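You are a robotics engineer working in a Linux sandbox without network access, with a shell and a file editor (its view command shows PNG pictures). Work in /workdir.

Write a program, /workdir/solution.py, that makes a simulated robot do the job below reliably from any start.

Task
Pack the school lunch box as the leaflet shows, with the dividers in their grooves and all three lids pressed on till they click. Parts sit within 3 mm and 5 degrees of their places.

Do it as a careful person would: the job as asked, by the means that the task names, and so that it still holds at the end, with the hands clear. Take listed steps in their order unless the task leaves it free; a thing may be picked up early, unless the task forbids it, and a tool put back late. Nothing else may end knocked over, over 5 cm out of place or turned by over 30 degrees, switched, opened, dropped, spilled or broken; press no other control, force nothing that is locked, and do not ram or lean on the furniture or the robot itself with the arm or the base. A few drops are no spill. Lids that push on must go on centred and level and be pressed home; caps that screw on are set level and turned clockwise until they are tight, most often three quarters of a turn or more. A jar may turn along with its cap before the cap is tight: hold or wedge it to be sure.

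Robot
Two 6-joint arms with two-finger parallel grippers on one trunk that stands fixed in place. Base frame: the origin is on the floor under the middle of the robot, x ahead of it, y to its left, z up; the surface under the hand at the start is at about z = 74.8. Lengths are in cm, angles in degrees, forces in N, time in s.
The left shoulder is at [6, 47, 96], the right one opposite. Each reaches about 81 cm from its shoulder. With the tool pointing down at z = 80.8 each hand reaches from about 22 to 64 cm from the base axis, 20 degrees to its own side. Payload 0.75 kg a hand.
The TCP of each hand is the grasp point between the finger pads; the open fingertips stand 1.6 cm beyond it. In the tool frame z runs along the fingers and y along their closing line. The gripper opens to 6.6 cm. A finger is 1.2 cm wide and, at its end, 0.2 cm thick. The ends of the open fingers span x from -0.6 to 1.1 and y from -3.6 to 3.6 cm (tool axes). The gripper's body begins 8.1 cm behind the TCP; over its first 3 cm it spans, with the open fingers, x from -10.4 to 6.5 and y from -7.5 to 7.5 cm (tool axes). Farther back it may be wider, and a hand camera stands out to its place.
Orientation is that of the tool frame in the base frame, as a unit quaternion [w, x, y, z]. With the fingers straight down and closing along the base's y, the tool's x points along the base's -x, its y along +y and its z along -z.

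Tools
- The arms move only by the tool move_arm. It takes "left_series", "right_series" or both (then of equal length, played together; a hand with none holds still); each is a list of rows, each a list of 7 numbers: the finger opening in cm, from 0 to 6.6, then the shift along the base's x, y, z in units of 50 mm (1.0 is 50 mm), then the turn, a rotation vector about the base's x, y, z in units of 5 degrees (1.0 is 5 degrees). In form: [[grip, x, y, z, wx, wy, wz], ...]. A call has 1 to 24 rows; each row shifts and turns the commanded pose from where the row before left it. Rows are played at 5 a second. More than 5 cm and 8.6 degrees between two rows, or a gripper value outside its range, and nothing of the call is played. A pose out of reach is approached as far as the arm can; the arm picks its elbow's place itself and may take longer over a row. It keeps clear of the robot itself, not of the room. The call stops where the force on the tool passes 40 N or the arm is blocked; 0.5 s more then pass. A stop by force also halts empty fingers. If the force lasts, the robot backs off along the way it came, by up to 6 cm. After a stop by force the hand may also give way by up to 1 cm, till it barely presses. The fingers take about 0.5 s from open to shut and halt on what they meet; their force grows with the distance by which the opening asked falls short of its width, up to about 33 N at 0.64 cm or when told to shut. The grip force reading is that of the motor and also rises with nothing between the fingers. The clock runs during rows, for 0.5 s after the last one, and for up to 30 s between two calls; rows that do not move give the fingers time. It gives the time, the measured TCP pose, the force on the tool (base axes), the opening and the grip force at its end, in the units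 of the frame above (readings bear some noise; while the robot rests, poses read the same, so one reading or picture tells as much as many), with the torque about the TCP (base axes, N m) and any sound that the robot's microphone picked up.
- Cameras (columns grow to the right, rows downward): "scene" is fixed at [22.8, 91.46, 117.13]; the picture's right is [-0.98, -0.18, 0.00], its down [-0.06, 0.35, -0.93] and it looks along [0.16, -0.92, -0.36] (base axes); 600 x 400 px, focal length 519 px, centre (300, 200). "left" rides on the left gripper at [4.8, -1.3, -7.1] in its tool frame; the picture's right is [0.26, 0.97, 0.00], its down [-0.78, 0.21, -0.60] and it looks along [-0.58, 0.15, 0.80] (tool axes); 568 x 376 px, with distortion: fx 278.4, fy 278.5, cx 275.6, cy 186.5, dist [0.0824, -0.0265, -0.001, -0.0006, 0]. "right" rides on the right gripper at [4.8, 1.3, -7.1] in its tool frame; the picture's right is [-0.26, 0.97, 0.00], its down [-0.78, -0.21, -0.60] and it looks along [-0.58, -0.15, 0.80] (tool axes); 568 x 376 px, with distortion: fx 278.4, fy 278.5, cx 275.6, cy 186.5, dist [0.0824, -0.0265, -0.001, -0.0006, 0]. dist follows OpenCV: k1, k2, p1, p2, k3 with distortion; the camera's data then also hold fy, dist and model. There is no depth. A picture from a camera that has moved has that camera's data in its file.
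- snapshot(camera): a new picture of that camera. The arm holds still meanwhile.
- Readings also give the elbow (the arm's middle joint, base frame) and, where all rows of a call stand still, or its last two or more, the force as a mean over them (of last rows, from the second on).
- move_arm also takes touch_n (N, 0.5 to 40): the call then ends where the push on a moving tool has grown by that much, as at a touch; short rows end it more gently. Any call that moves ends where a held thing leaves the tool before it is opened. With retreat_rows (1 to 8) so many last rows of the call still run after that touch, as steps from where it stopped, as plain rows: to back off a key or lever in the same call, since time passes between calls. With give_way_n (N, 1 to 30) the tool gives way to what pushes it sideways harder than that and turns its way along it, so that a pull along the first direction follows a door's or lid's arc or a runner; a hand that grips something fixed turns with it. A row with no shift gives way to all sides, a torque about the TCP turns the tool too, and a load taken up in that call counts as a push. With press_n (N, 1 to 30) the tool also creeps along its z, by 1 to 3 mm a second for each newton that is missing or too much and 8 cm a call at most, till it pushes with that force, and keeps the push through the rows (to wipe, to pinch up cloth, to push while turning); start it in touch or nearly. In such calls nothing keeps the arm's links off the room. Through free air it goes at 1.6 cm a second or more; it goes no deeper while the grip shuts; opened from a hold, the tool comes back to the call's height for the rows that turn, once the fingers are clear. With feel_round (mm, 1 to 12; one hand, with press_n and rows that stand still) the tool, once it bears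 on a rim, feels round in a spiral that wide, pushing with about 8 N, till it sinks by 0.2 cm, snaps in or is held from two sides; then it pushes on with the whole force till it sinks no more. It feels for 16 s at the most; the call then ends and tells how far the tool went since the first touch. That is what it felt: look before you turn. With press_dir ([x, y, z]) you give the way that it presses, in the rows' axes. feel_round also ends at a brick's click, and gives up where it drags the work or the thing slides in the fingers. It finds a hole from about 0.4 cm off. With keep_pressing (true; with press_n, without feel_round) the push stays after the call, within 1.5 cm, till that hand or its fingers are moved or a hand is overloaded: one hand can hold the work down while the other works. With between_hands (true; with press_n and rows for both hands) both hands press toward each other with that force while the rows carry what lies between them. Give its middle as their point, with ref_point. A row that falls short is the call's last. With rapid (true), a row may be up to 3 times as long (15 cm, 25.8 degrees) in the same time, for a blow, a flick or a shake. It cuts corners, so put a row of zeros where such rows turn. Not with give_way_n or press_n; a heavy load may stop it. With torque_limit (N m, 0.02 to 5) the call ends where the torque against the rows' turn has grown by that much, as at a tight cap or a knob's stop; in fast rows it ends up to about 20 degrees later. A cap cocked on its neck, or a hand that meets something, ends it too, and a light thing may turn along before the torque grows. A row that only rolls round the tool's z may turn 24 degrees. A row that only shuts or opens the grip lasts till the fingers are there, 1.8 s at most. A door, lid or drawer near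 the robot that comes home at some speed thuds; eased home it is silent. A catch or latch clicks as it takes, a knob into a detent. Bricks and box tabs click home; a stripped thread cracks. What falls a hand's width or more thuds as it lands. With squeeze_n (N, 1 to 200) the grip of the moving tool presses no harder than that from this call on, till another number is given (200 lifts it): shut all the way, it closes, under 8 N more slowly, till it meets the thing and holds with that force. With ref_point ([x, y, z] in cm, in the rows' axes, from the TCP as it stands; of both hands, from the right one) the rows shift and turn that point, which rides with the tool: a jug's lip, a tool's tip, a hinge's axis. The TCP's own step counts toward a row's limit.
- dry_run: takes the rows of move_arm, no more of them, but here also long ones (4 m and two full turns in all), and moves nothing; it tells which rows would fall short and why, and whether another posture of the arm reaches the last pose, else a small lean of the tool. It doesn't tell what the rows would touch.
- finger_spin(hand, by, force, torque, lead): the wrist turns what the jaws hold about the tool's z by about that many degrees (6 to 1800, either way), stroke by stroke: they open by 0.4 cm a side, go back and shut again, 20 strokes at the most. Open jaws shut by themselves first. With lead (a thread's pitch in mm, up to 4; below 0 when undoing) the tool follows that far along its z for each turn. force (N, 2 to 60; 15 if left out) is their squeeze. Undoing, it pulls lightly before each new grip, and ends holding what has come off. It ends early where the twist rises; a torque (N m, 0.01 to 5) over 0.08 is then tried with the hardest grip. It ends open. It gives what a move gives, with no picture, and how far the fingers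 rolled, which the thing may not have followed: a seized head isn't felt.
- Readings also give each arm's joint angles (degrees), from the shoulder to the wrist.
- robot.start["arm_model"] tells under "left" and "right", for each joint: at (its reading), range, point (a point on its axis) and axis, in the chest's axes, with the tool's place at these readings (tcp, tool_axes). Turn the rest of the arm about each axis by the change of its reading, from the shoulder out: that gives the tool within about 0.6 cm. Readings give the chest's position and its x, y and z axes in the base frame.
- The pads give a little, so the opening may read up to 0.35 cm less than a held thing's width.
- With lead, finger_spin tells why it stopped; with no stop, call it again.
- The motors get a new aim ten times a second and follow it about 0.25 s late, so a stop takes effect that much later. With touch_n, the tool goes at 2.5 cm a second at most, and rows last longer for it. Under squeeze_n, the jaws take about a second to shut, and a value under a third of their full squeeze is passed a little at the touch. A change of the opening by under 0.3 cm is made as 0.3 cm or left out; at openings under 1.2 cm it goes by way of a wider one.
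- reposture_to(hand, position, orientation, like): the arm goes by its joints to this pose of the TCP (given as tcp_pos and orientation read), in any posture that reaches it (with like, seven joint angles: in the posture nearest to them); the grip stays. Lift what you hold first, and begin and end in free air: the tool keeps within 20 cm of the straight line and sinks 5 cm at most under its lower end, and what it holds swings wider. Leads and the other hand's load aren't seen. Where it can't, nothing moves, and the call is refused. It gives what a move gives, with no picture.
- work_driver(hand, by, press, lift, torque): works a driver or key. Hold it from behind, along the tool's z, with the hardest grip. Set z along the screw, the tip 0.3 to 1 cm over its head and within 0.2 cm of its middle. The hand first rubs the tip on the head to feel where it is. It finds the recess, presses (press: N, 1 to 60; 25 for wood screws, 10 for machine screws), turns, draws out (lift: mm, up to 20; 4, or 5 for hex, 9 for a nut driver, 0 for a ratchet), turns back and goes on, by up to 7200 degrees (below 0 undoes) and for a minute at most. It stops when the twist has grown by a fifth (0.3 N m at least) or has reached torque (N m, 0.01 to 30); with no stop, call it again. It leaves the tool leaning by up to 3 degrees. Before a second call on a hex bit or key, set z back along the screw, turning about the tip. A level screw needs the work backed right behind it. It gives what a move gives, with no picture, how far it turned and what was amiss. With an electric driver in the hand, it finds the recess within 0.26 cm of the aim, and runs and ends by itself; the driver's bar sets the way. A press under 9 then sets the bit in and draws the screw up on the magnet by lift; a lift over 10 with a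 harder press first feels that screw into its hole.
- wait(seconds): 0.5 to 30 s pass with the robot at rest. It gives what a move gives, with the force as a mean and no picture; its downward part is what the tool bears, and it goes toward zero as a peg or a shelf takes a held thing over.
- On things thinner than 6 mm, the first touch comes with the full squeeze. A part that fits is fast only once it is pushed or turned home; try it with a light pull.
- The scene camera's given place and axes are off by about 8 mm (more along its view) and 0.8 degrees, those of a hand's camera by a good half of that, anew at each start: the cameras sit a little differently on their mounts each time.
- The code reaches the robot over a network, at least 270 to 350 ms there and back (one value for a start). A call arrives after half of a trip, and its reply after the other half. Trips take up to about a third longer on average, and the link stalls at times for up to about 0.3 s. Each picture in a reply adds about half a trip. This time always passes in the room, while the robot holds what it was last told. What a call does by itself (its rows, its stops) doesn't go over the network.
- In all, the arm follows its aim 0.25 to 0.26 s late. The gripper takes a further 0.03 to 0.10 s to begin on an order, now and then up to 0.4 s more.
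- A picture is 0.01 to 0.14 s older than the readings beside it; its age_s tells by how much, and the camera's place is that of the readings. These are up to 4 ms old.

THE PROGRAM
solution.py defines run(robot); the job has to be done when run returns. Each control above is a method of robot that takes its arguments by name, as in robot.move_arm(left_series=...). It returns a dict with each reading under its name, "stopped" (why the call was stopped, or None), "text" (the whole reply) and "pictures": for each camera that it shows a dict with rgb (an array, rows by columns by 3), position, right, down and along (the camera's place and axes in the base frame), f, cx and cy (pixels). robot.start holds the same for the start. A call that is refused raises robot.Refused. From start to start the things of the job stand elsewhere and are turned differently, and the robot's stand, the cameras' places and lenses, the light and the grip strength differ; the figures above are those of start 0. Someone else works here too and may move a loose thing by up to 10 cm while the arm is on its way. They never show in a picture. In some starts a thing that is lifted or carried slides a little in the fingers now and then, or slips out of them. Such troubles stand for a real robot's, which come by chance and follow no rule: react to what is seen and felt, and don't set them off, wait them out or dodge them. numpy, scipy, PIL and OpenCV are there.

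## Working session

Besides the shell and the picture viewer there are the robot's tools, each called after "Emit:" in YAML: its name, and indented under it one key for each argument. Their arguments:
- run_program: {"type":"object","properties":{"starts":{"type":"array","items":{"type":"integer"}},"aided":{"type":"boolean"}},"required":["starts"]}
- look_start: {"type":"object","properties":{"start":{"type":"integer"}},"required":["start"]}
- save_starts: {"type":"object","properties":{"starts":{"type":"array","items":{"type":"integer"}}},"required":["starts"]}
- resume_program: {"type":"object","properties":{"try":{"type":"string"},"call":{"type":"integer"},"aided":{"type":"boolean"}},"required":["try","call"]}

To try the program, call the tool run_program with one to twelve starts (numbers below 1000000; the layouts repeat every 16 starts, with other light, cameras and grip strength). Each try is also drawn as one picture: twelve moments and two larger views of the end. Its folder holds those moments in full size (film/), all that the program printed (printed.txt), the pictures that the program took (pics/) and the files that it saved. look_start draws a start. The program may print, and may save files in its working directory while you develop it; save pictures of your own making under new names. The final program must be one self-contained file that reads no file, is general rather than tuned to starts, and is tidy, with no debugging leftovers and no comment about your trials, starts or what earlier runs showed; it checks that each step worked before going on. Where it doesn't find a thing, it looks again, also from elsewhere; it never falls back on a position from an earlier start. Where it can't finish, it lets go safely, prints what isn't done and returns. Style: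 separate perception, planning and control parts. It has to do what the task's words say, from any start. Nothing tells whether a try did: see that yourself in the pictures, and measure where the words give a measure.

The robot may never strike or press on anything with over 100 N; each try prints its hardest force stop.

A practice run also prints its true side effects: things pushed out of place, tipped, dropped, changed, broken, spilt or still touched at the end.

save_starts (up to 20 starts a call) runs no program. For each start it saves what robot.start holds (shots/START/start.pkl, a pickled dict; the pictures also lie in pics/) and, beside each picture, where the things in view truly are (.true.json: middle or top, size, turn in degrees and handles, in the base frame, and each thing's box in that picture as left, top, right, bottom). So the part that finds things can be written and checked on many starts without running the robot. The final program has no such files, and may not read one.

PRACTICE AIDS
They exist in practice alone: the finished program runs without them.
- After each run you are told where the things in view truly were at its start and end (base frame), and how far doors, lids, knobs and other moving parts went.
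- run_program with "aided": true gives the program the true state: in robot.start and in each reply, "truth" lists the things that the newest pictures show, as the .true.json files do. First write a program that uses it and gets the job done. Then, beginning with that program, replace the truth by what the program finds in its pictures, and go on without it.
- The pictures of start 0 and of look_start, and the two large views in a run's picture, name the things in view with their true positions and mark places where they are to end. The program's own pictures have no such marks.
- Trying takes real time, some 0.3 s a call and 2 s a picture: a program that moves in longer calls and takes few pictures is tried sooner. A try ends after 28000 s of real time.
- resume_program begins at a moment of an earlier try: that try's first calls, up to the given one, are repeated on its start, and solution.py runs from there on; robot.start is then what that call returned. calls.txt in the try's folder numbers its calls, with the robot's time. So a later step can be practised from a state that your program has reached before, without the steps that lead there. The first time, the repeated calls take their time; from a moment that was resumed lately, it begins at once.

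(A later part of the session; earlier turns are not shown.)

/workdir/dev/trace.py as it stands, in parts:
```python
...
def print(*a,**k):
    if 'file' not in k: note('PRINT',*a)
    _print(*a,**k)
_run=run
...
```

Emit:
run_program:
  starts: [0,1,2,9,10,12,13,15]
  aided: true

```text
start 0: the program ran to its end; ended at 506 s after 243 calls; force stops 0; side effects: none; picture: runs/011_start0/film.png
truly, at the start (base frame, cm): teal lunch box middle [46.2, 3.8, 77.1], turned -90.0 degrees; long divider middle [34.7, 38.8, 78.0], turned 0.0 degrees; short divider middle [34.4, 24.6, 78.0], turned 0.0 degrees; long divider middle [39.0, 38.8, 78.0], turned 0.0 degrees; short divider middle [38.7, 24.6, 78.0], turned 0.0 degrees; freezer block middle [57.5, -20.4, 76.8], turned 0.0 degrees; sandwich quarter middle [33.2, -6.5, 76.2], turned 9.0 degrees; sandwich quarter middle [35.2, -36.7, 77.4], turned -90.0 degrees; purple snack pot middle [49.0, -16.4, 78.5], turned -90.0 degrees; yellow snack pot middle [49.0, -26.2, 78.5], turned -90.0 degrees; satsuma middle [41.6, -21.9, 78.0], turned -90.0 degrees; chocolate muffin middle [41.6, -30.5, 78.3], turned -90.0 degrees; purple pot lid middle [31.0, -27.2, 76.4], turned 133.0 degrees; yellow pot lid middle [49.0, -36.0, 76.6], turned -90.0 degrees; lunch box lid middle [51.4, 33.8, 78.5], turned -90.0 degrees; grey snack board middle [46.2, -26.2, 75.4], turned -90.0 degrees
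truly, at the end (base frame, cm): teal lunch box middle [46.2, 3.8, 77.1], turned -90.0 degrees; long divider middle [34.7, 38.8, 78.0], turned 0.0 degrees; short divider middle [34.4, 24.6, 78.0], turned 0.0 degrees; long divider middle [39.0, 38.8, 78.0], turned 0.0 degrees; short divider middle [38.7, 24.6, 78.0], turned 0.0 degrees; freezer block middle [57.5, -20.4, 76.8], turned 0.0 degrees; sandwich quarter middle [35.5, -17.0, 77.4], turned 0.0 degrees; sandwich quarter middle [35.2, -36.7, 77.4], turned -90.0 degrees; purple snack pot middle [49.0, -16.4, 78.5], turned -90.0 degrees; yellow snack pot middle [49.0, -26.2, 78.5], turned -90.0 degrees; satsuma middle [41.6, -21.9, 78.0], turned -90.0 degrees; chocolate muffin middle [41.6, -30.5, 78.3], turned -90.0 degrees; purple pot lid middle [31.0, -27.2, 76.4], turned 133.0 degrees; yellow pot lid middle [49.0, -36.0, 76.6], turned -90.0 degrees; lunch box lid middle [51.4, 33.8, 78.5], turned -90.0 degrees; white draining board middle [46.2, 33.8, 76.0], turned -90.0 degrees
Going on after a mishap: the lunch box isn't where it should be.
Going on after a mishap: the lunch box isn't where it should be.
Going on after a mishap: the lunch box isn't where it should be.
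Going on after a mishap: the lunch box isn't where it should be.
Going on after a mishap: the lunch box isn't where it should be.
Going on after a mishap: the lunch box isn't where it should be.
Going on after a mishap: the lunch box isn't where it should be.
Going on after a mishap: the lunch box isn't where it should be.
Going on after a mishap: the lunch box isn't where it should be.
Going on after a mishap: the lunch box isn't where it should be.
Going on after a mishap: the lunch box isn't where it should be.
Going on after a mishap: the lunch box isn't where it should be.
Going on after a mishap: the lunch box isn't where it should be.
Going on after a mishap: the lunch box isn't where it should be.
Going on after a mishap: the lunch box isn't where it should be.
Giving up: the long divider can't be put in its place.
Not done: long divider, long divider, short divider, short divider, freezer block, sandwich, sandwich, purple pot, yellow pot, purple pot lid, yellow pot lid, muffin, satsuma, box lid.

start 1: the program ran to its end; ended at 2214 s after 968 calls; force stops 0; side effects: none; picture: runs/011_start1/film.png
truly, at the start (base frame, cm): teal lunch box middle [46.2, 13.8, 77.1], turned -90.0 degrees; long divider middle [34.7, 48.8, 78.0], turned 0.0 degrees; short divider middle [34.4, 34.6, 78.0], turned 0.0 degrees; long divider middle [39.0, 48.8, 78.0], turned 0.0 degrees; short divider middle [38.7, 34.6, 78.0], turned 0.0 degrees; freezer block middle [56.5, -10.6, 76.8], turned 0.0 degrees; sandwich quarter middle [31.6, -3.4, 77.4], turned -43.0 degrees; sandwich quarter middle [30.5, -31.3, 77.1], turned 174.0 degrees; purple snack pot middle [48.0, -6.6, 78.5], turned -90.0 degrees; yellow snack pot middle [48.0, -16.4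, 78.5], turned -90.0 degrees; satsuma middle [40.6, -12.1, 78.0], turned -90.0 degrees; chocolate muffin middle [32.3, -16.7, 78.3], turned -159.0 degrees; purple pot lid middle [56.6, -26.2, 76.6], turned -90.0 degrees; yellow pot lid middle [48.1, -26.2, 76.6], turned -90.0 degrees; lunch box lid middle [51.4, 43.8, 78.5], turned -90.0 degrees; grey snack board middle [45.2, -16.4, 75.4], turned -90.0 degrees
truly, at the end (base frame, cm): teal lunch box middle [37.4, 9.9, 77.1], turned -90.0 degrees; long divider middle [37.4, 13.7, 77.2], turned 90.0 degrees; short divider middle [37.4, 17.0, 77.2], turned 0.0 degrees; long divider middle [37.3, 6.1, 77.2], turned -90.0 degrees; short divider middle [37.4, 2.8, 77.2], turned 1.0 degrees; freezer block middle [37.3, 9.5, 76.0], turned 92.0 degrees; sandwich quarter middle [40.9, 10.3, 78.2], turned 91.0 degrees; sandwich quarter middle [33.4, 10.1, 78.2], turned -89.0 degrees; purple snack pot middle [41.2, 17.2, 77.7], turned -133.0 degrees; yellow snack pot middle [33.5, 17.2, 77.7], turned -105.0 degrees; satsuma middle [34.0, 2.9, 77.2], turned -90.0 degrees; chocolate muffin middle [41.3, 2.9, 77.5], turned -177.0 degrees; purple pot lid middle [41.2, 17.2, 80.2], turned -29.0 degrees; yellow pot lid middle [33.5, 17.2, 80.2], turned 108.0 degrees; lunch box lid middle [51.5, 43.8, 78.5], turned -90.0 degrees; white draining board middle [46.4, 43.8, 76.0], turned -90.0 degrees
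Going on after a mishap: the lunch box isn't where it should be.
Going on after a mishap: the right arm was stopped: stopped in row 6 (right hand): the held thing left the tool; the commanded pose is now the measured one.
Going on after a mishap: the freezer block isn't where it should be.
Going on after a mishap: the yellow pot lid isn't where it should be.
Going on after a mishap: the left arm was stopped: stopped in row 7 (left hand): the held thing left the tool; the commanded pose is now the measured one.
Going on after a mishap: the satsuma can't be brought to its place.
Going on after a mishap: the satsuma can't be brought to its place.
Going on after a mishap: the satsuma can't be brought to its place.
Going on after a mishap: the satsuma can't be brought to its place.
Going on after a mishap: the satsuma can't be brought to its place.
Going on after a mishap: the satsuma can't be brought to its place.
Going on after a mishap: the satsuma can't be brought to its place.
Going on after a mishap: the satsuma can't be brought to its place.
Going on after a mishap: the satsuma can't be brought to its place.
Going on after a mishap: the satsuma can't be brought to its place.
Going on after a mishap: the satsuma can't be brought to its place.
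Going on after a mishap: the satsuma can't be brought to its place.
Going on after a mishap: the satsuma can't be brought to its place.
Going on after a mishap: the satsuma can't be brought to its place.
Giving up: the satsuma can't be put in its place.
While standing back, the satsuma can't be brought to its place.
Not done: satsuma, box lid.

start 2: the program ran to its end; ended at 593 s after 284 calls; force stops 0; side effects: none; picture: runs/011_start2/film.png
truly, at the start (base frame, cm): teal lunch box middle [51.2, 3.8, 77.1], turned -90.0 degrees; long divider middle [39.2, 40.6, 78.0], turned -2.0 degrees; short divider middle [38.6, 26.4, 78.0], turned -2.0 degrees; long divider middle [43.5, 40.4, 78.0], turned -2.0 degrees; short divider middle [42.9, 26.3, 78.0], turned -2.0 degrees; freezer block middle [62.5, -20.4, 76.8], turned 0.0 degrees; sandwich quarter middle [38.6, -23.9, 77.4], turned -31.0 degrees; sandwich quarter middle [37.8, -36.7, 77.4], turned -94.0 degrees; purple snack pot middle [54.0, -16.4, 78.5], turned -90.0 degrees; yellow snack pot middle [54.0, -26.2, 78.5], turned -90.0 degrees; satsuma middle [36.7, 4.9, 76.8], turned 58.0 degrees; chocolate muffin middle [38.6, -15.1, 78.3], turned 20.0 degrees; purple pot lid middle [62.5, -36.0, 76.6], turned -90.0 degrees; yellow pot lid middle [54.0, -36.0, 76.6], turned -90.0 degrees; lunch box lid middle [55.8, 35.1, 78.5], turned -92.0 degrees; grey snack board middle [51.2, -26.2, 75.4], turned -90.0 degrees
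truly, at the end (base frame, cm): teal lunch box middle [51.2, 3.8, 77.1], turned -90.0 degrees; long divider middle [39.2, 40.6, 78.0], turned -2.0 degrees; short divider middle [38.6, 26.4, 78.0], turned -2.0 degrees; long divider middle [43.5, 40.4, 78.0], turned -2.0 degrees; short divider middle [42.9, 26.3, 78.0], turned -2.0 degrees; freezer block middle [62.5, -20.4, 76.8], turned 0.0 degrees; sandwich quarter middle [38.6, -23.9, 77.4], turned -31.0 degrees; sandwich quarter middle [37.8, -36.7, 77.4], turned -94.0 degrees; purple snack pot middle [54.0, -16.4, 78.5], turned -90.0 degrees; yellow snack pot middle [54.0, -26.2, 78.5], turned -90.0 degrees; satsuma middle [36.1, 18.3, 76.8], turned 74.0 degrees; chocolate muffin middle [38.6, -15.1, 78.3], turned 20.0 degrees; purple pot lid middle [62.5, -36.0, 76.6], turned -90.0 degrees; yellow pot lid middle [54.0, -36.0, 76.6], turned -90.0 degrees; lunch box lid middle [55.8, 35.1, 78.5], turned -92.0 degrees; white draining board middle [50.6, 35.3, 76.0], turned -92.0 degrees
Going on after a mishap: the lunch box isn't where it should be.
Going on after a mishap: the lunch box isn't where it should be.
Going on after a mishap: the lunch box isn't where it should be.
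Going on after a mishap: the lunch box isn't where it should be.
Going on after a mishap: the lunch box isn't where it should be.
Going on after a mishap: the lunch box isn't where it should be.
Going on after a mishap: the lunch box isn't where it should be.
Going on after a mishap: the lunch box isn't where it should be.
Going on after a mishap: the lunch box isn't where it should be.
Going on after a mishap: the lunch box isn't where it should be.
Going on after a mishap: the lunch box isn't where it should be.
Going on after a mishap: the lunch box isn't where it should be.
Going on after a mishap: the lunch box isn't where it should be.
Going on after a mishap: the lunch box isn't where it should be.
Going on after a mishap: the lunch box isn't where it should be.
Giving up: the long divider can't be put in its place.
Not done: long divider, long divider, short divider, short divider, freezer block, sandwich, sandwich, purple pot, yellow pot, purple pot lid, yellow pot lid, muffin, satsuma, box lid.

start 9: the program ran to its end; ended at 631 s after 259 calls; force stops 0; side effects: none; picture: runs/011_start9/film.png
truly, at the start (base frame, cm): teal lunch box middle [46.2, -6.2, 77.1], turned -90.0 degrees; long divider middle [34.3, 30.8, 78.0], turned -1.0 degrees; short divider middle [33.8, 16.7, 78.0], turned -1.0 degrees; long divider middle [38.6, 30.8, 78.0], turned -1.0 degrees; short divider middle [38.1, 16.6, 78.0], turned -1.0 degrees; freezer block middle [57.5, -30.4, 76.8], turned 0.0 degrees; sandwich quarter middle [31.7, -18.5, 76.2], turned -126.0 degrees; sandwich quarter middle [33.1, -48.3, 77.4], turned -120.0 degrees; purple snack pot middle [29.4, -38.6, 77.9], turned 74.0 degrees; yellow snack pot middle [49.0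, -36.2, 78.5], turned -90.0 degrees; satsuma middle [33.3, -30.9, 78.0], turned -174.0 degrees; chocolate muffin middle [41.6, -40.5, 78.3], turned -90.0 degrees; purple pot lid middle [57.5, -46.0, 76.6], turned -90.0 degrees; yellow pot lid middle [49.0, -46.0, 76.6], turned -90.0 degrees; lunch box lid middle [50.9, 25.6, 78.5], turned -91.0 degrees; white draining board middle [45.7, 25.7, 76.0], turned -91.0 degrees
truly, at the end (base frame, cm): teal lunch box middle [46.2, -6.2, 77.1], turned -90.0 degrees; long divider middle [34.3, 30.8, 78.0], turned -1.0 degrees; short divider middle [33.8, 16.7, 78.0], turned -1.0 degrees; long divider middle [38.6, 30.8, 78.0], turned -1.0 degrees; short divider middle [38.1, 16.6, 78.0], turned -1.0 degrees; freezer block middle [57.5, -30.4, 76.8], turned 0.0 degrees; sandwich quarter middle [31.7, -18.5, 76.2], turned -126.0 degrees; sandwich quarter middle [33.1, -48.3, 77.4], turned -120.0 degrees; purple snack pot middle [29.4, -38.6, 77.9], turned 74.0 degrees; yellow snack pot middle [49.0, -36.2, 78.5], turned -90.0 degrees; satsuma middle [33.3, -30.9, 78.0], turned -174.0 degrees; chocolate muffin middle [41.6, -40.5, 78.3], turned -90.0 degrees; purple pot lid middle [57.5, -46.0, 76.6], turned -90.0 degrees; yellow pot lid middle [49.0, -46.0, 76.6], turned -90.0 degrees; lunch box lid middle [50.9, 25.6, 78.5], turned -91.0 degrees; grey snack board middle [46.2, -36.2, 75.4], turned -90.0 degrees
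Going on after a mishap: the lunch box isn't where it should be.
Going on after a mishap: the lunch box isn't where it should be.
Going on after a mishap: the lunch box isn't where it should be.
Going on after a mishap: the lunch box isn't where it should be.
Going on after a mishap: the lunch box isn't where it should be.
Going on after a mishap: the lunch box isn't where it should be.
Going on after a mishap: the lunch box isn't where it should be.
Going on after a mishap: the lunch box isn't where it should be.
Going on after a mishap: the lunch box isn't where it should be.
Going on after a mishap: the lunch box isn't where it should be.
Going on after a mishap: the lunch box isn't where it should be.
Going on after a mishap: the lunch box isn't where it should be.
Going on after a mishap: the lunch box isn't where it should be.
Going on after a mishap: the lunch box isn't where it should be.
Going on after a mishap: the lunch box isn't where it should be.
Going on after a mishap: the lunch box isn't where it should be.
Giving up: the long divider can't be put in its place.
Not done: long divider, long divider, short divider, short divider, freezer block, sandwich, sandwich, purple pot, yellow pot, purple pot lid, yellow pot lid, muffin, satsuma, box lid.

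start 10: the program ran to its end; ended at 578 s after 255 calls; force stops 0; side effects: none; picture: runs/011_start10/film.png
truly, at the start (base frame, cm): teal lunch box middle [51.2, -6.2, 77.1], turned -90.0 degrees; long divider middle [39.7, 28.8, 78.0], turned 0.0 degrees; short divider middle [39.4, 14.6, 78.0], turned 0.0 degrees; long divider middle [44.0, 28.8, 78.0], turned 0.0 degrees; short divider middle [43.7, 14.6, 78.0], turned 0.0 degrees; freezer block middle [62.5, -30.4, 76.8], turned 0.0 degrees; sandwich quarter middle [37.8, -17.0, 76.2], turned -172.0 degrees; sandwich quarter middle [37.4, -51.1, 77.0], turned 90.0 degrees; purple snack pot middle [38.0, -25.0, 78.5], turned 78.0 degrees; yellow snack pot middle [54.0, -36.2, 78.5], turned -90.0 degrees; satsuma middle [46.6, -31.9, 78.0], turned -90.0 degrees; chocolate muffin middle [46.6, -40.5, 78.3], turned -90.0 degrees; purple pot lid middle [38.2, -35.6, 76.6], turned 169.0 degrees; yellow pot lid middle [54.0, -46.0, 76.6], turned -90.0 degrees; lunch box lid middle [56.4, 23.8, 78.5], turned -90.0 degrees; grey snack board middle [51.2, -36.2, 75.4], turned -90.0 degrees
truly, at the end (base frame, cm): teal lunch box middle [41.8, -2.0, 77.1], turned -91.0 degrees; long divider middle [41.8, -5.9, 77.2], turned -91.0 degrees; short divider middle [42.0, 5.1, 77.2], turned 0.0 degrees; long divider middle [42.0, 1.8, 77.2], turned 89.0 degrees; short divider middle [44.7, 14.4, 79.2], turned 1.0 degrees; freezer block middle [62.5, -30.4, 76.8], turned 0.0 degrees; sandwich quarter middle [53.9, -26.9, 77.4], turned -120.0 degrees; sandwich quarter middle [37.4, -51.1, 77.0], turned 90.0 degrees; purple snack pot middle [38.0, -25.0, 78.5], turned 78.0 degrees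; yellow snack pot middle [54.0, -36.2, 78.5], turned -90.0 degrees; satsuma middle [46.6, -31.9, 78.0], turned -90.0 degrees; chocolate muffin middle [46.6, -40.5, 78.3], turned -90.0 degrees; purple pot lid middle [38.2, -35.6, 76.6], turned 169.0 degrees; yellow pot lid middle [54.0, -46.0, 76.6], turned -90.0 degrees; lunch box lid middle [56.7, 23.8, 78.5], turned -90.0 degrees; grey snack board middle [51.2, -36.2, 75.4], turned -90.0 degrees
Going on after a mishap: the short divider can't be brought to its place.
Going on after a mishap: the short divider can't be brought to its place.
Going on after a mishap: the short divider can't be brought to its place.
Going on after a mishap: the short divider can't be brought to its place.
Going on after a mishap: the short divider can't be brought to its place.
Going on after a mishap: the short divider can't be brought to its place.
Going on after a mishap: the short divider can't be brought to its place.
Going on after a mishap: the short divider can't be brought to its place.
Going on after a mishap: the short divider can't be brought to its place.
Going on after a mishap: the short divider can't be brought to its place.
Going on after a mishap: the short divider can't be brought to its place.
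Going on after a mishap: the short divider can't be brought to its place.
Going on after a mishap: the short divider can't be brought to its place.
Going on after a mishap: the short divider can't be brought to its place.
Going on after a mishap: the short divider can't be brought to its place.
Going on after a mishap: the short divider can't be brought to its place.
Giving up: the short divider can't be put in its place.
Not done: short divider, freezer block, sandwich, sandwich, purple pot, yellow pot, purple pot lid, yellow pot lid, muffin, satsuma, box lid.

start 12: the program ran to its end; ended at 549 s after 259 calls; force stops 0; side effects: none; picture: runs/011_start12/film.png
truly, at the start (base frame, cm): teal lunch box middle [56.2, 8.8, 77.1], turned -90.0 degrees; long divider middle [44.7, 43.8, 78.0], turned 0.0 degrees; short divider middle [44.4, 29.6, 78.0], turned 0.0 degrees; long divider middle [49.0, 43.8, 78.0], turned 0.0 degrees; short divider middle [48.7, 29.6, 78.0], turned 0.0 degrees; freezer block middle [67.5, -15.4, 76.8], turned 0.0 degrees; sandwich quarter middle [43.1, -1.9, 76.2], turned -20.0 degrees; sandwich quarter middle [43.7, -36.3, 77.1], turned 61.0 degrees; purple snack pot middle [59.0, -11.4, 78.5], turned -90.0 degrees; yellow snack pot middle [59.0, -21.2, 78.5], turned -90.0 degrees; satsuma middle [51.6, -16.9, 78.0], turned -90.0 degrees; chocolate muffin middle [42.9, -21.3, 78.3], turned 106.0 degrees; purple pot lid middle [67.5, -31.0, 76.6], turned -90.0 degrees; yellow pot lid middle [59.0, -31.0, 76.6], turned -90.0 degrees; lunch box lid middle [61.4, 38.8, 78.5], turned -90.0 degrees
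truly, at the end (base frame, cm): teal lunch box middle [56.2, 8.8, 77.1], turned -90.0 degrees; long divider middle [44.7, 43.8, 78.0], turned 0.0 degrees; short divider middle [44.4, 29.6, 78.0], turned 0.0 degrees; long divider middle [49.0, 43.8, 78.0], turned 0.0 degrees; short divider middle [48.7, 29.6, 78.0], turned 0.0 degrees; freezer block middle [67.5, -15.4, 76.8], turned 0.0 degrees; sandwich quarter middle [47.1, -12.3, 77.4], turned 30.0 degrees; sandwich quarter middle [43.7, -36.3, 77.1], turned 61.0 degrees; purple snack pot middle [59.0, -11.4, 78.5], turned -90.0 degrees; yellow snack pot middle [59.0, -21.2, 78.5], turned -90.0 degrees; satsuma middle [51.6, -16.9, 78.0], turned -90.0 degrees; chocolate muffin middle [42.9, -21.3, 78.3], turned 106.0 degrees; purple pot lid middle [67.5, -31.0, 76.6], turned -90.0 degrees; yellow pot lid middle [59.0, -31.0, 76.6], turned -90.0 degrees; lunch box lid middle [61.4, 38.8, 78.5], turned -90.0 degrees; white draining board middle [56.2, 38.8, 76.0], turned -90.0 degrees
Going on after a mishap: the lunch box isn't where it should be.
Going on after a mishap: the lunch box isn't where it should be.
Going on after a mishap: the lunch box isn't where it should be.
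Going on after a mishap: the lunch box isn't where it should be.
Going on after a mishap: the lunch box isn't where it should be.
Going on after a mishap: the lunch box isn't where it should be.
Going on after a mishap: the lunch box isn't where it should be.
Going on after a mishap: the lunch box isn't where it should be.
Going on after a mishap: the lunch box isn't where it should be.
Going on after a mishap: the lunch box isn't where it should be.
Going on after a mishap: the lunch box isn't where it should be.
Going on after a mishap: the lunch box isn't where it should be.
Going on after a mishap: the lunch box isn't where it should be.
Going on after a mishap: the lunch box isn't where it should be.
Going on after a mishap: the lunch box isn't where it should be.
Giving up: the long divider can't be put in its place.
Not done: long divider, long divider, short divider, short divider, freezer block, sandwich, sandwich, purple pot, yellow pot, purple pot lid, yellow pot lid, muffin, satsuma, box lid.

start 13: the program ran to its end; ended at 4492 s after 1951 calls; force stops 0; side effects: none; picture: runs/011_start13/film.png
truly, at the start (base frame, cm): teal lunch box middle [46.2, 8.8, 77.1], turned -90.0 degrees; long divider middle [34.7, 43.8, 78.0], turned 0.0 degrees; short divider middle [34.4, 29.6, 78.0], turned 0.0 degrees; long divider middle [39.0, 43.8, 78.0], turned 0.0 degrees; short divider middle [38.7, 29.6, 78.0], turned 0.0 degrees; freezer block middle [57.5, -15.4, 76.8], turned 0.0 degrees; sandwich quarter middle [33.7, -22.5, 77.4], turned -139.0 degrees; sandwich quarter middle [35.2, -31.7, 77.4], turned -90.0 degrees; purple snack pot middle [29.4, -13.7, 77.8], turned -14.0 degrees; yellow snack pot middle [49.0,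 -21.2, 78.5], turned -90.0 degrees; satsuma middle [32.2, -0.3, 76.8], turned 165.0 degrees; chocolate muffin middle [41.6, -25.5, 78.3], turned -90.0 degrees; purple pot lid middle [57.5, -31.0, 76.6], turned -90.0 degrees; yellow pot lid middle [49.0, -31.0, 76.6], turned -90.0 degrees; lunch box lid middle [51.4, 38.8, 78.5], turned -90.0 degrees; grey snack board middle [46.2, -21.2, 75.4], turned -90.0 degrees
truly, at the end (base frame, cm): teal lunch box middle [38.0, 2.9, 77.1], turned -91.0 degrees; long divider middle [38.1, 6.8, 77.2], turned 89.0 degrees; short divider middle [38.2, 10.1, 77.2], turned -1.0 degrees; long divider middle [37.9, -0.9, 77.2], turned -91.0 degrees; short divider middle [37.8, -4.2, 77.2], turned -1.0 degrees; sandwich quarter middle [34.4, 2.9, 78.2], turned 88.0 degrees; sandwich quarter middle [41.7, 3.1, 78.2], turned -91.0 degrees; purple snack pot middle [41.9, 9.4, 77.7], turned 1.0 degrees; yellow snack pot middle [34.1, 9.7, 77.7], turned -69.0 degrees; satsuma middle [34.1, -4.1, 77.2], turned -152.0 degrees; chocolate muffin middle [41.0, -4.8, 77.5], turned -74.0 degrees; purple pot lid middle [41.9, 9.4, 80.2], turned -14.0 degrees; yellow pot lid middle [34.1, 9.7, 80.2], turned -30.0 degrees; lunch box lid middle [39.4, 1.2, 81.6], turned -89.0 degrees; white draining board middle [46.4, 38.8, 76.0], turned -90.0 degrees; grey snack board middle [46.3, -21.5, 75.4], turned -89.0 degrees
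Going on after a mishap: the short divider missed its grooves.
Going on after a mishap: the short divider missed its grooves.
Going on after a mishap: the box lid isn't where it should be.
Going on after a mishap: the box lid isn't to be seen.
Going on after a mishap: the box lid isn't to be seen.
Going on after a mishap: the box lid isn't to be seen.
Going on after a mishap: the box lid isn't to be seen.
Going on after a mishap: the box lid isn't to be seen.
Going on after a mishap: the box lid isn't to be seen.
Going on after a mishap: the box lid isn't to be seen.
Going on after a mishap: the box lid isn't to be seen.
Going on after a mishap: the box lid isn't to be seen.
Going on after a mishap: the box lid isn't to be seen.
Going on after a mishap: the box lid isn't to be seen.
Going on after a mishap: the box lid isn't to be seen.
Going on after a mishap: the box lid isn't to be seen.
Going on after a mishap: the box lid isn't to be seen.
Going on after a mishap: the box lid isn't to be seen.
Giving up: the box lid can't be put in its place.
Not done: box lid.

start 15: the program ran to its end; ended at 672 s after 284 calls; force stops 0; side effects: none; picture: runs/011_start15/film.png
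truly, at the start (base frame, cm): teal lunch box middle [46.2, -6.2, 77.1], turned -90.0 degrees; long divider middle [34.7, 28.8, 78.0], turned 0.0 degrees; short divider middle [34.4, 14.6, 78.0], turned 0.0 degrees; long divider middle [39.0, 28.8, 78.0], turned 0.0 degrees; short divider middle [38.7, 14.6, 78.0], turned 0.0 degrees; freezer block middle [56.9, -30.6, 76.8], turned -1.0 degrees; sandwich quarter middle [34.6, -25.6, 77.4], turned -91.0 degrees; sandwich quarter middle [31.0, -50.7, 77.2], turned 134.0 degrees; purple snack pot middle [30.5, -2.4, 77.3], turned -99.0 degrees; yellow snack pot middle [48.3, -36.3, 78.5], turned -91.0 degrees; satsuma middle [30.2, -16.7, 76.8], turned -120.0 degrees; chocolate muffin middle [40.8, -40.5, 78.3], turned -91.0 degrees; purple pot lid middle [56.7, -46.2, 76.6], turned -91.0 degrees; yellow pot lid middle [33.9, -35.7, 76.6], turned -179.0 degrees; lunch box lid middle [51.4, 23.8, 78.5], turned -90.0 degrees; grey snack board middle [45.5, -36.2, 75.4], turned -91.0 degrees
truly, at the end (base frame, cm): teal lunch box middle [46.2, -6.2, 77.1], turned -90.0 degrees; long divider middle [34.7, 28.8, 78.0], turned 0.0 degrees; short divider middle [34.4, 14.6, 78.0], turned 0.0 degrees; long divider middle [39.0, 28.8, 78.0], turned 0.0 degrees; short divider middle [38.7, 14.6, 78.0], turned 0.0 degrees; freezer block middle [56.9, -30.6, 76.8], turned -1.0 degrees; sandwich quarter middle [34.6, -25.6, 77.4], turned -91.0 degrees; sandwich quarter middle [31.0, -50.7, 77.2], turned 134.0 degrees; purple snack pot middle [47.7, -45.9, 78.5], turned -158.0 degrees; yellow snack pot middle [48.3, -36.3, 78.5], turned -91.0 degrees; satsuma middle [43.7, -26.8, 78.0], turned -135.0 degrees; chocolate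 muffin middle [40.8, -40.5, 78.3], turned -91.0 degrees; purple pot lid middle [56.7, -46.2, 76.6], turned -91.0 degrees; yellow pot lid middle [33.9, -35.7, 76.6], turned -179.0 degrees; lunch box lid middle [51.4, 23.8, 78.5], turned -90.0 degrees; grey snack board middle [45.5, -36.2, 75.4], turned -91.0 degrees
Going on after a mishap: the lunch box isn't where it should be.
Going on after a mishap: the lunch box isn't where it should be.
Going on after a mishap: the lunch box isn't where it should be.
Going on after a mishap: the lunch box isn't where it should be.
Going on after a mishap: the lunch box isn't where it should be.
Going on after a mishap: the lunch box isn't where it should be.
Going on after a mishap: the lunch box isn't where it should be.
Going on after a mishap: the lunch box isn't where it should be.
Going on after a mishap: the lunch box isn't where it should be.
Going on after a mishap: the lunch box isn't where it should be.
Going on after a mishap: the lunch box isn't where it should be.
Going on after a mishap: the lunch box isn't where it should be.
Going on after a mishap: the lunch box isn't where it should be.
Going on after a mishap: the lunch box isn't where it should be.
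Giving up: the long divider can't be put in its place.
Not done: long divider, long divider, short divider, short divider, freezer block, sandwich, sandwich, purple pot, yellow pot, purple pot lid, yellow pot lid, muffin, satsuma, box lid.
```

```bash
cd /workdir && sed -i "s/^    _print(\*a,\*\*k)$/    if 'file' in k or not str(a[0]).startswith('Going on'): _print(*a,**k)/" dev/trace.py && grep -v "REPLY" runs/011_start0/notes.txt | head -75 | cut -c1-200; tail -1 runs/011_start*/notes.txt | grep END
```

```text
   3    10   #0 adopt lunch box m0.94 [46.49  3.46 74.8 ] y-3 t0 [46.2, 3.8, 77.1]
   3    10 calibrate left
   7    26  fingers True [ 0.23 -0.19 -0.16  0.28  0.14 -0.14]
   8    30 offsets [-0.06 -0.24 -0.07 -1.23 -1.03 -3.16] true [46.2, 3.8] 0 est [46.37  3.74] -0.9
   8    30 calibrate right
  13    50  fingers True [ 0.1  -0.09 -0.28  0.33 -0.36 -0.27]
  14    56 offsets [-0.61 -0.18  0.57  1.36 -0.89 -0.81] true [46.2, 3.8] 0 est [46.51  3.89] -0.4
  18    69 mat [46.5 34. ] 0 1.29
  18    69 mat [ 46.5 -26. ] 0 1.04
  18    69 mats True edges 27.5 64.0 [[46.2, 33.8, 76.0], [46.2, -26.2, 75.4]]
  18    69 look_around [long divider,long divider,short divider,short divider,freezer block,sandwich]
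  19    73    #15 adopt box lid m1.07 [51.91 33.99 75.99] y90 t0 [51.4, 33.8, 78.5]
  19    73    #15 adopt long divider m1.03 [39.2  38.97 76.  ] y-90 t0 [39.0, 38.8, 78.0]
  19    73    #15 adopt short divider m0.99 [34.81 24.67 76.  ] y90 t0 [34.4, 24.6, 78.0]
  19    73    #15 adopt long divider m0.98 [34.86 38.96 76.  ] y-90 t0 [34.7, 38.8, 78.0]
  19    73    #15 adopt short divider m0.92 [39.12 24.61 76.  ] y90 t0 [38.7, 24.6, 78.0]
  20    80    #16 adopt purple pot m1.10 [ 49.25 -16.47  76.  ] y-0 t0 [49.0, -16.4, 78.5]
  20    80    #16 adopt yellow pot m1.10 [ 49.34 -26.24  76.  ] y0 t0 [49.0, -26.2, 78.5]
  20    80    #16 adopt satsuma m1.10 [ 41.97 -21.85  76.  ] y0 t0 [41.6, -21.9, 78.0]
  20    80    #16 adopt purple pot lid m1.10 [ 31.43 -27.08  74.8 ] y0 t0 [31.0, -27.2, 76.4]
  20    80    #16 adopt muffin m1.07 [ 41.83 -30.49  76.  ] y-0 t0 [41.6, -30.5, 78.3]
  20    80    #16 adopt sandwich m1.06 [ 35.44 -36.69  75.99] y-0 t0 [35.2, -36.7, 77.4]
  20    80    #16 adopt freezer block m0.94 [ 57.83 -20.5   76.  ] y90 t0 [57.5, -20.4, 76.8]
  22    91    #18 adopt sandwich m1.10 [33.61 -6.4  74.8 ] y99 t0 [33.2, -6.5, 76.2]
  22    91    #18 adopt yellow pot lid m1.08 [ 49.21 -36.09  76.  ] y0 t0 [49.0, -36.0, 76.6]
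  26   108 found True []
  26   108 move_to sandwich P[ 35.5 -17.   76. ] <right c2.5 at[0.53 0.  ] y0 l-5 t0,180>
  26   108  take sandwich <right c2.5 at[0.53 0.  ] y0 l-5 t0,180>
  31   127     grip right 0 -> 4.61 3.2
  32   130     #25 r sandwich True 114/149 v0.86 true [-12.7 -10.3   3.3] foot 1.9 y9 t0 est [-13.04 -10.3    3.27] y98.5 t0.7
  32   130  set_down right goal[ 35.5 -17.   76. ] 2.0
  35   138     #26 r sandwich True 114/149 v0.86 true [-10.7 -20.7   9.3] foot 7.8 y0 t1 est [-11.05 -20.72   9.25] y90.4 t0.2
  40   153     let go, fall 0.00
  40   153 drag P[36.5  -0.24 74.8 ]
  43   162 !! drag Trouble("the lunch box isn't where it should be")
  43   162 PRINT Going on after a mishap: the lunch box isn't where it should be.
  43   162 look_around [lunch box] [46.63  3.76 74.77]
  44   164    go left err [-0.17  0.12 -0.53] [6.3, -5.6, -3.2]
  45   167    #29 adopt lunch box m0.91 [46.48  3.67 74.8 ] y-1 t0 [46.2, 3.8, 77.1]
  46   172 found True []
  46   172 look_around [lunch box] [46.48  3.58 74.82]
  47   176 found True []
  47   176 drag P[36.5  -0.41 74.8 ]
  50   185 !! drag Trouble("the lunch box isn't where it should be")
  50   185 PRINT Going on after a mishap: the lunch box isn't where it should be.
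  50   185 look_around [lunch box] [46.48  3.59 74.82]
  51   188    go left err [-0.12 -0.04 -0.34] [-4.3, 1.5, -3.8]
  52   191    #34 adopt lunch box m0.91 [46.5   3.64 74.8 ] y-1 t0 [46.2, 3.8, 77.1]
  53   196 found True []
  53   196 look_around [lunch box] [46.5   3.55 74.82]
  54   200 found True []
  54   200 drag P[36.5  -0.43 74.8 ]
  57   209 !! drag Trouble("the lunch box isn't where it should be")
  57   209 PRINT Going on after a mishap: the lunch box isn't where it should be.
  57   209 look_around [lunch box] [46.5   3.57 74.82]
  59   215    #39 adopt lunch box m0.93 [46.51  3.6  74.8 ] y-1 t0 [46.2, 3.8, 77.1]
  60   220 found True []
  60   220 look_around [lunch box] [46.52  3.54 74.81]
  61   224 found True []
  61   224 drag P[36.5  -0.44 74.8 ]
  64   233 !! drag Trouble("the lunch box isn't where it should be")
  64   233 PRINT Going on after a mishap: the lunch box isn't where it should be.
  64   233 look_around [lunch box] [46.51  3.56 74.81]
  66   239    #44 adopt lunch box m0.92 [46.52  3.59 74.8 ] y-1 t0 [46.2, 3.8, 77.1]
  67   243 found True []
  67   243 look_around [lunch box] [46.53  3.54 74.81]
  68   247 found True []
  68   247 drag P[36.5  -0.45 74.8 ]
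  71   257 !! drag Trouble("the lunch box isn't where it should be")
  71   257 PRINT Going on after a mishap: the lunch box isn't where it should be.
  71   257 look_around [lunch box] [46.53  3.55 74.81]
  73   263    #49 adopt lunch box m0.91 [46.53  3.57 74.8 ] y-1 t0 [46.2, 3.8, 77.1]
  74   267 found True []
  74   267 look_around [lunch box] [46.53  3.53 74.81]
  75   271 found True []tail: option used in invalid context -- 1
```

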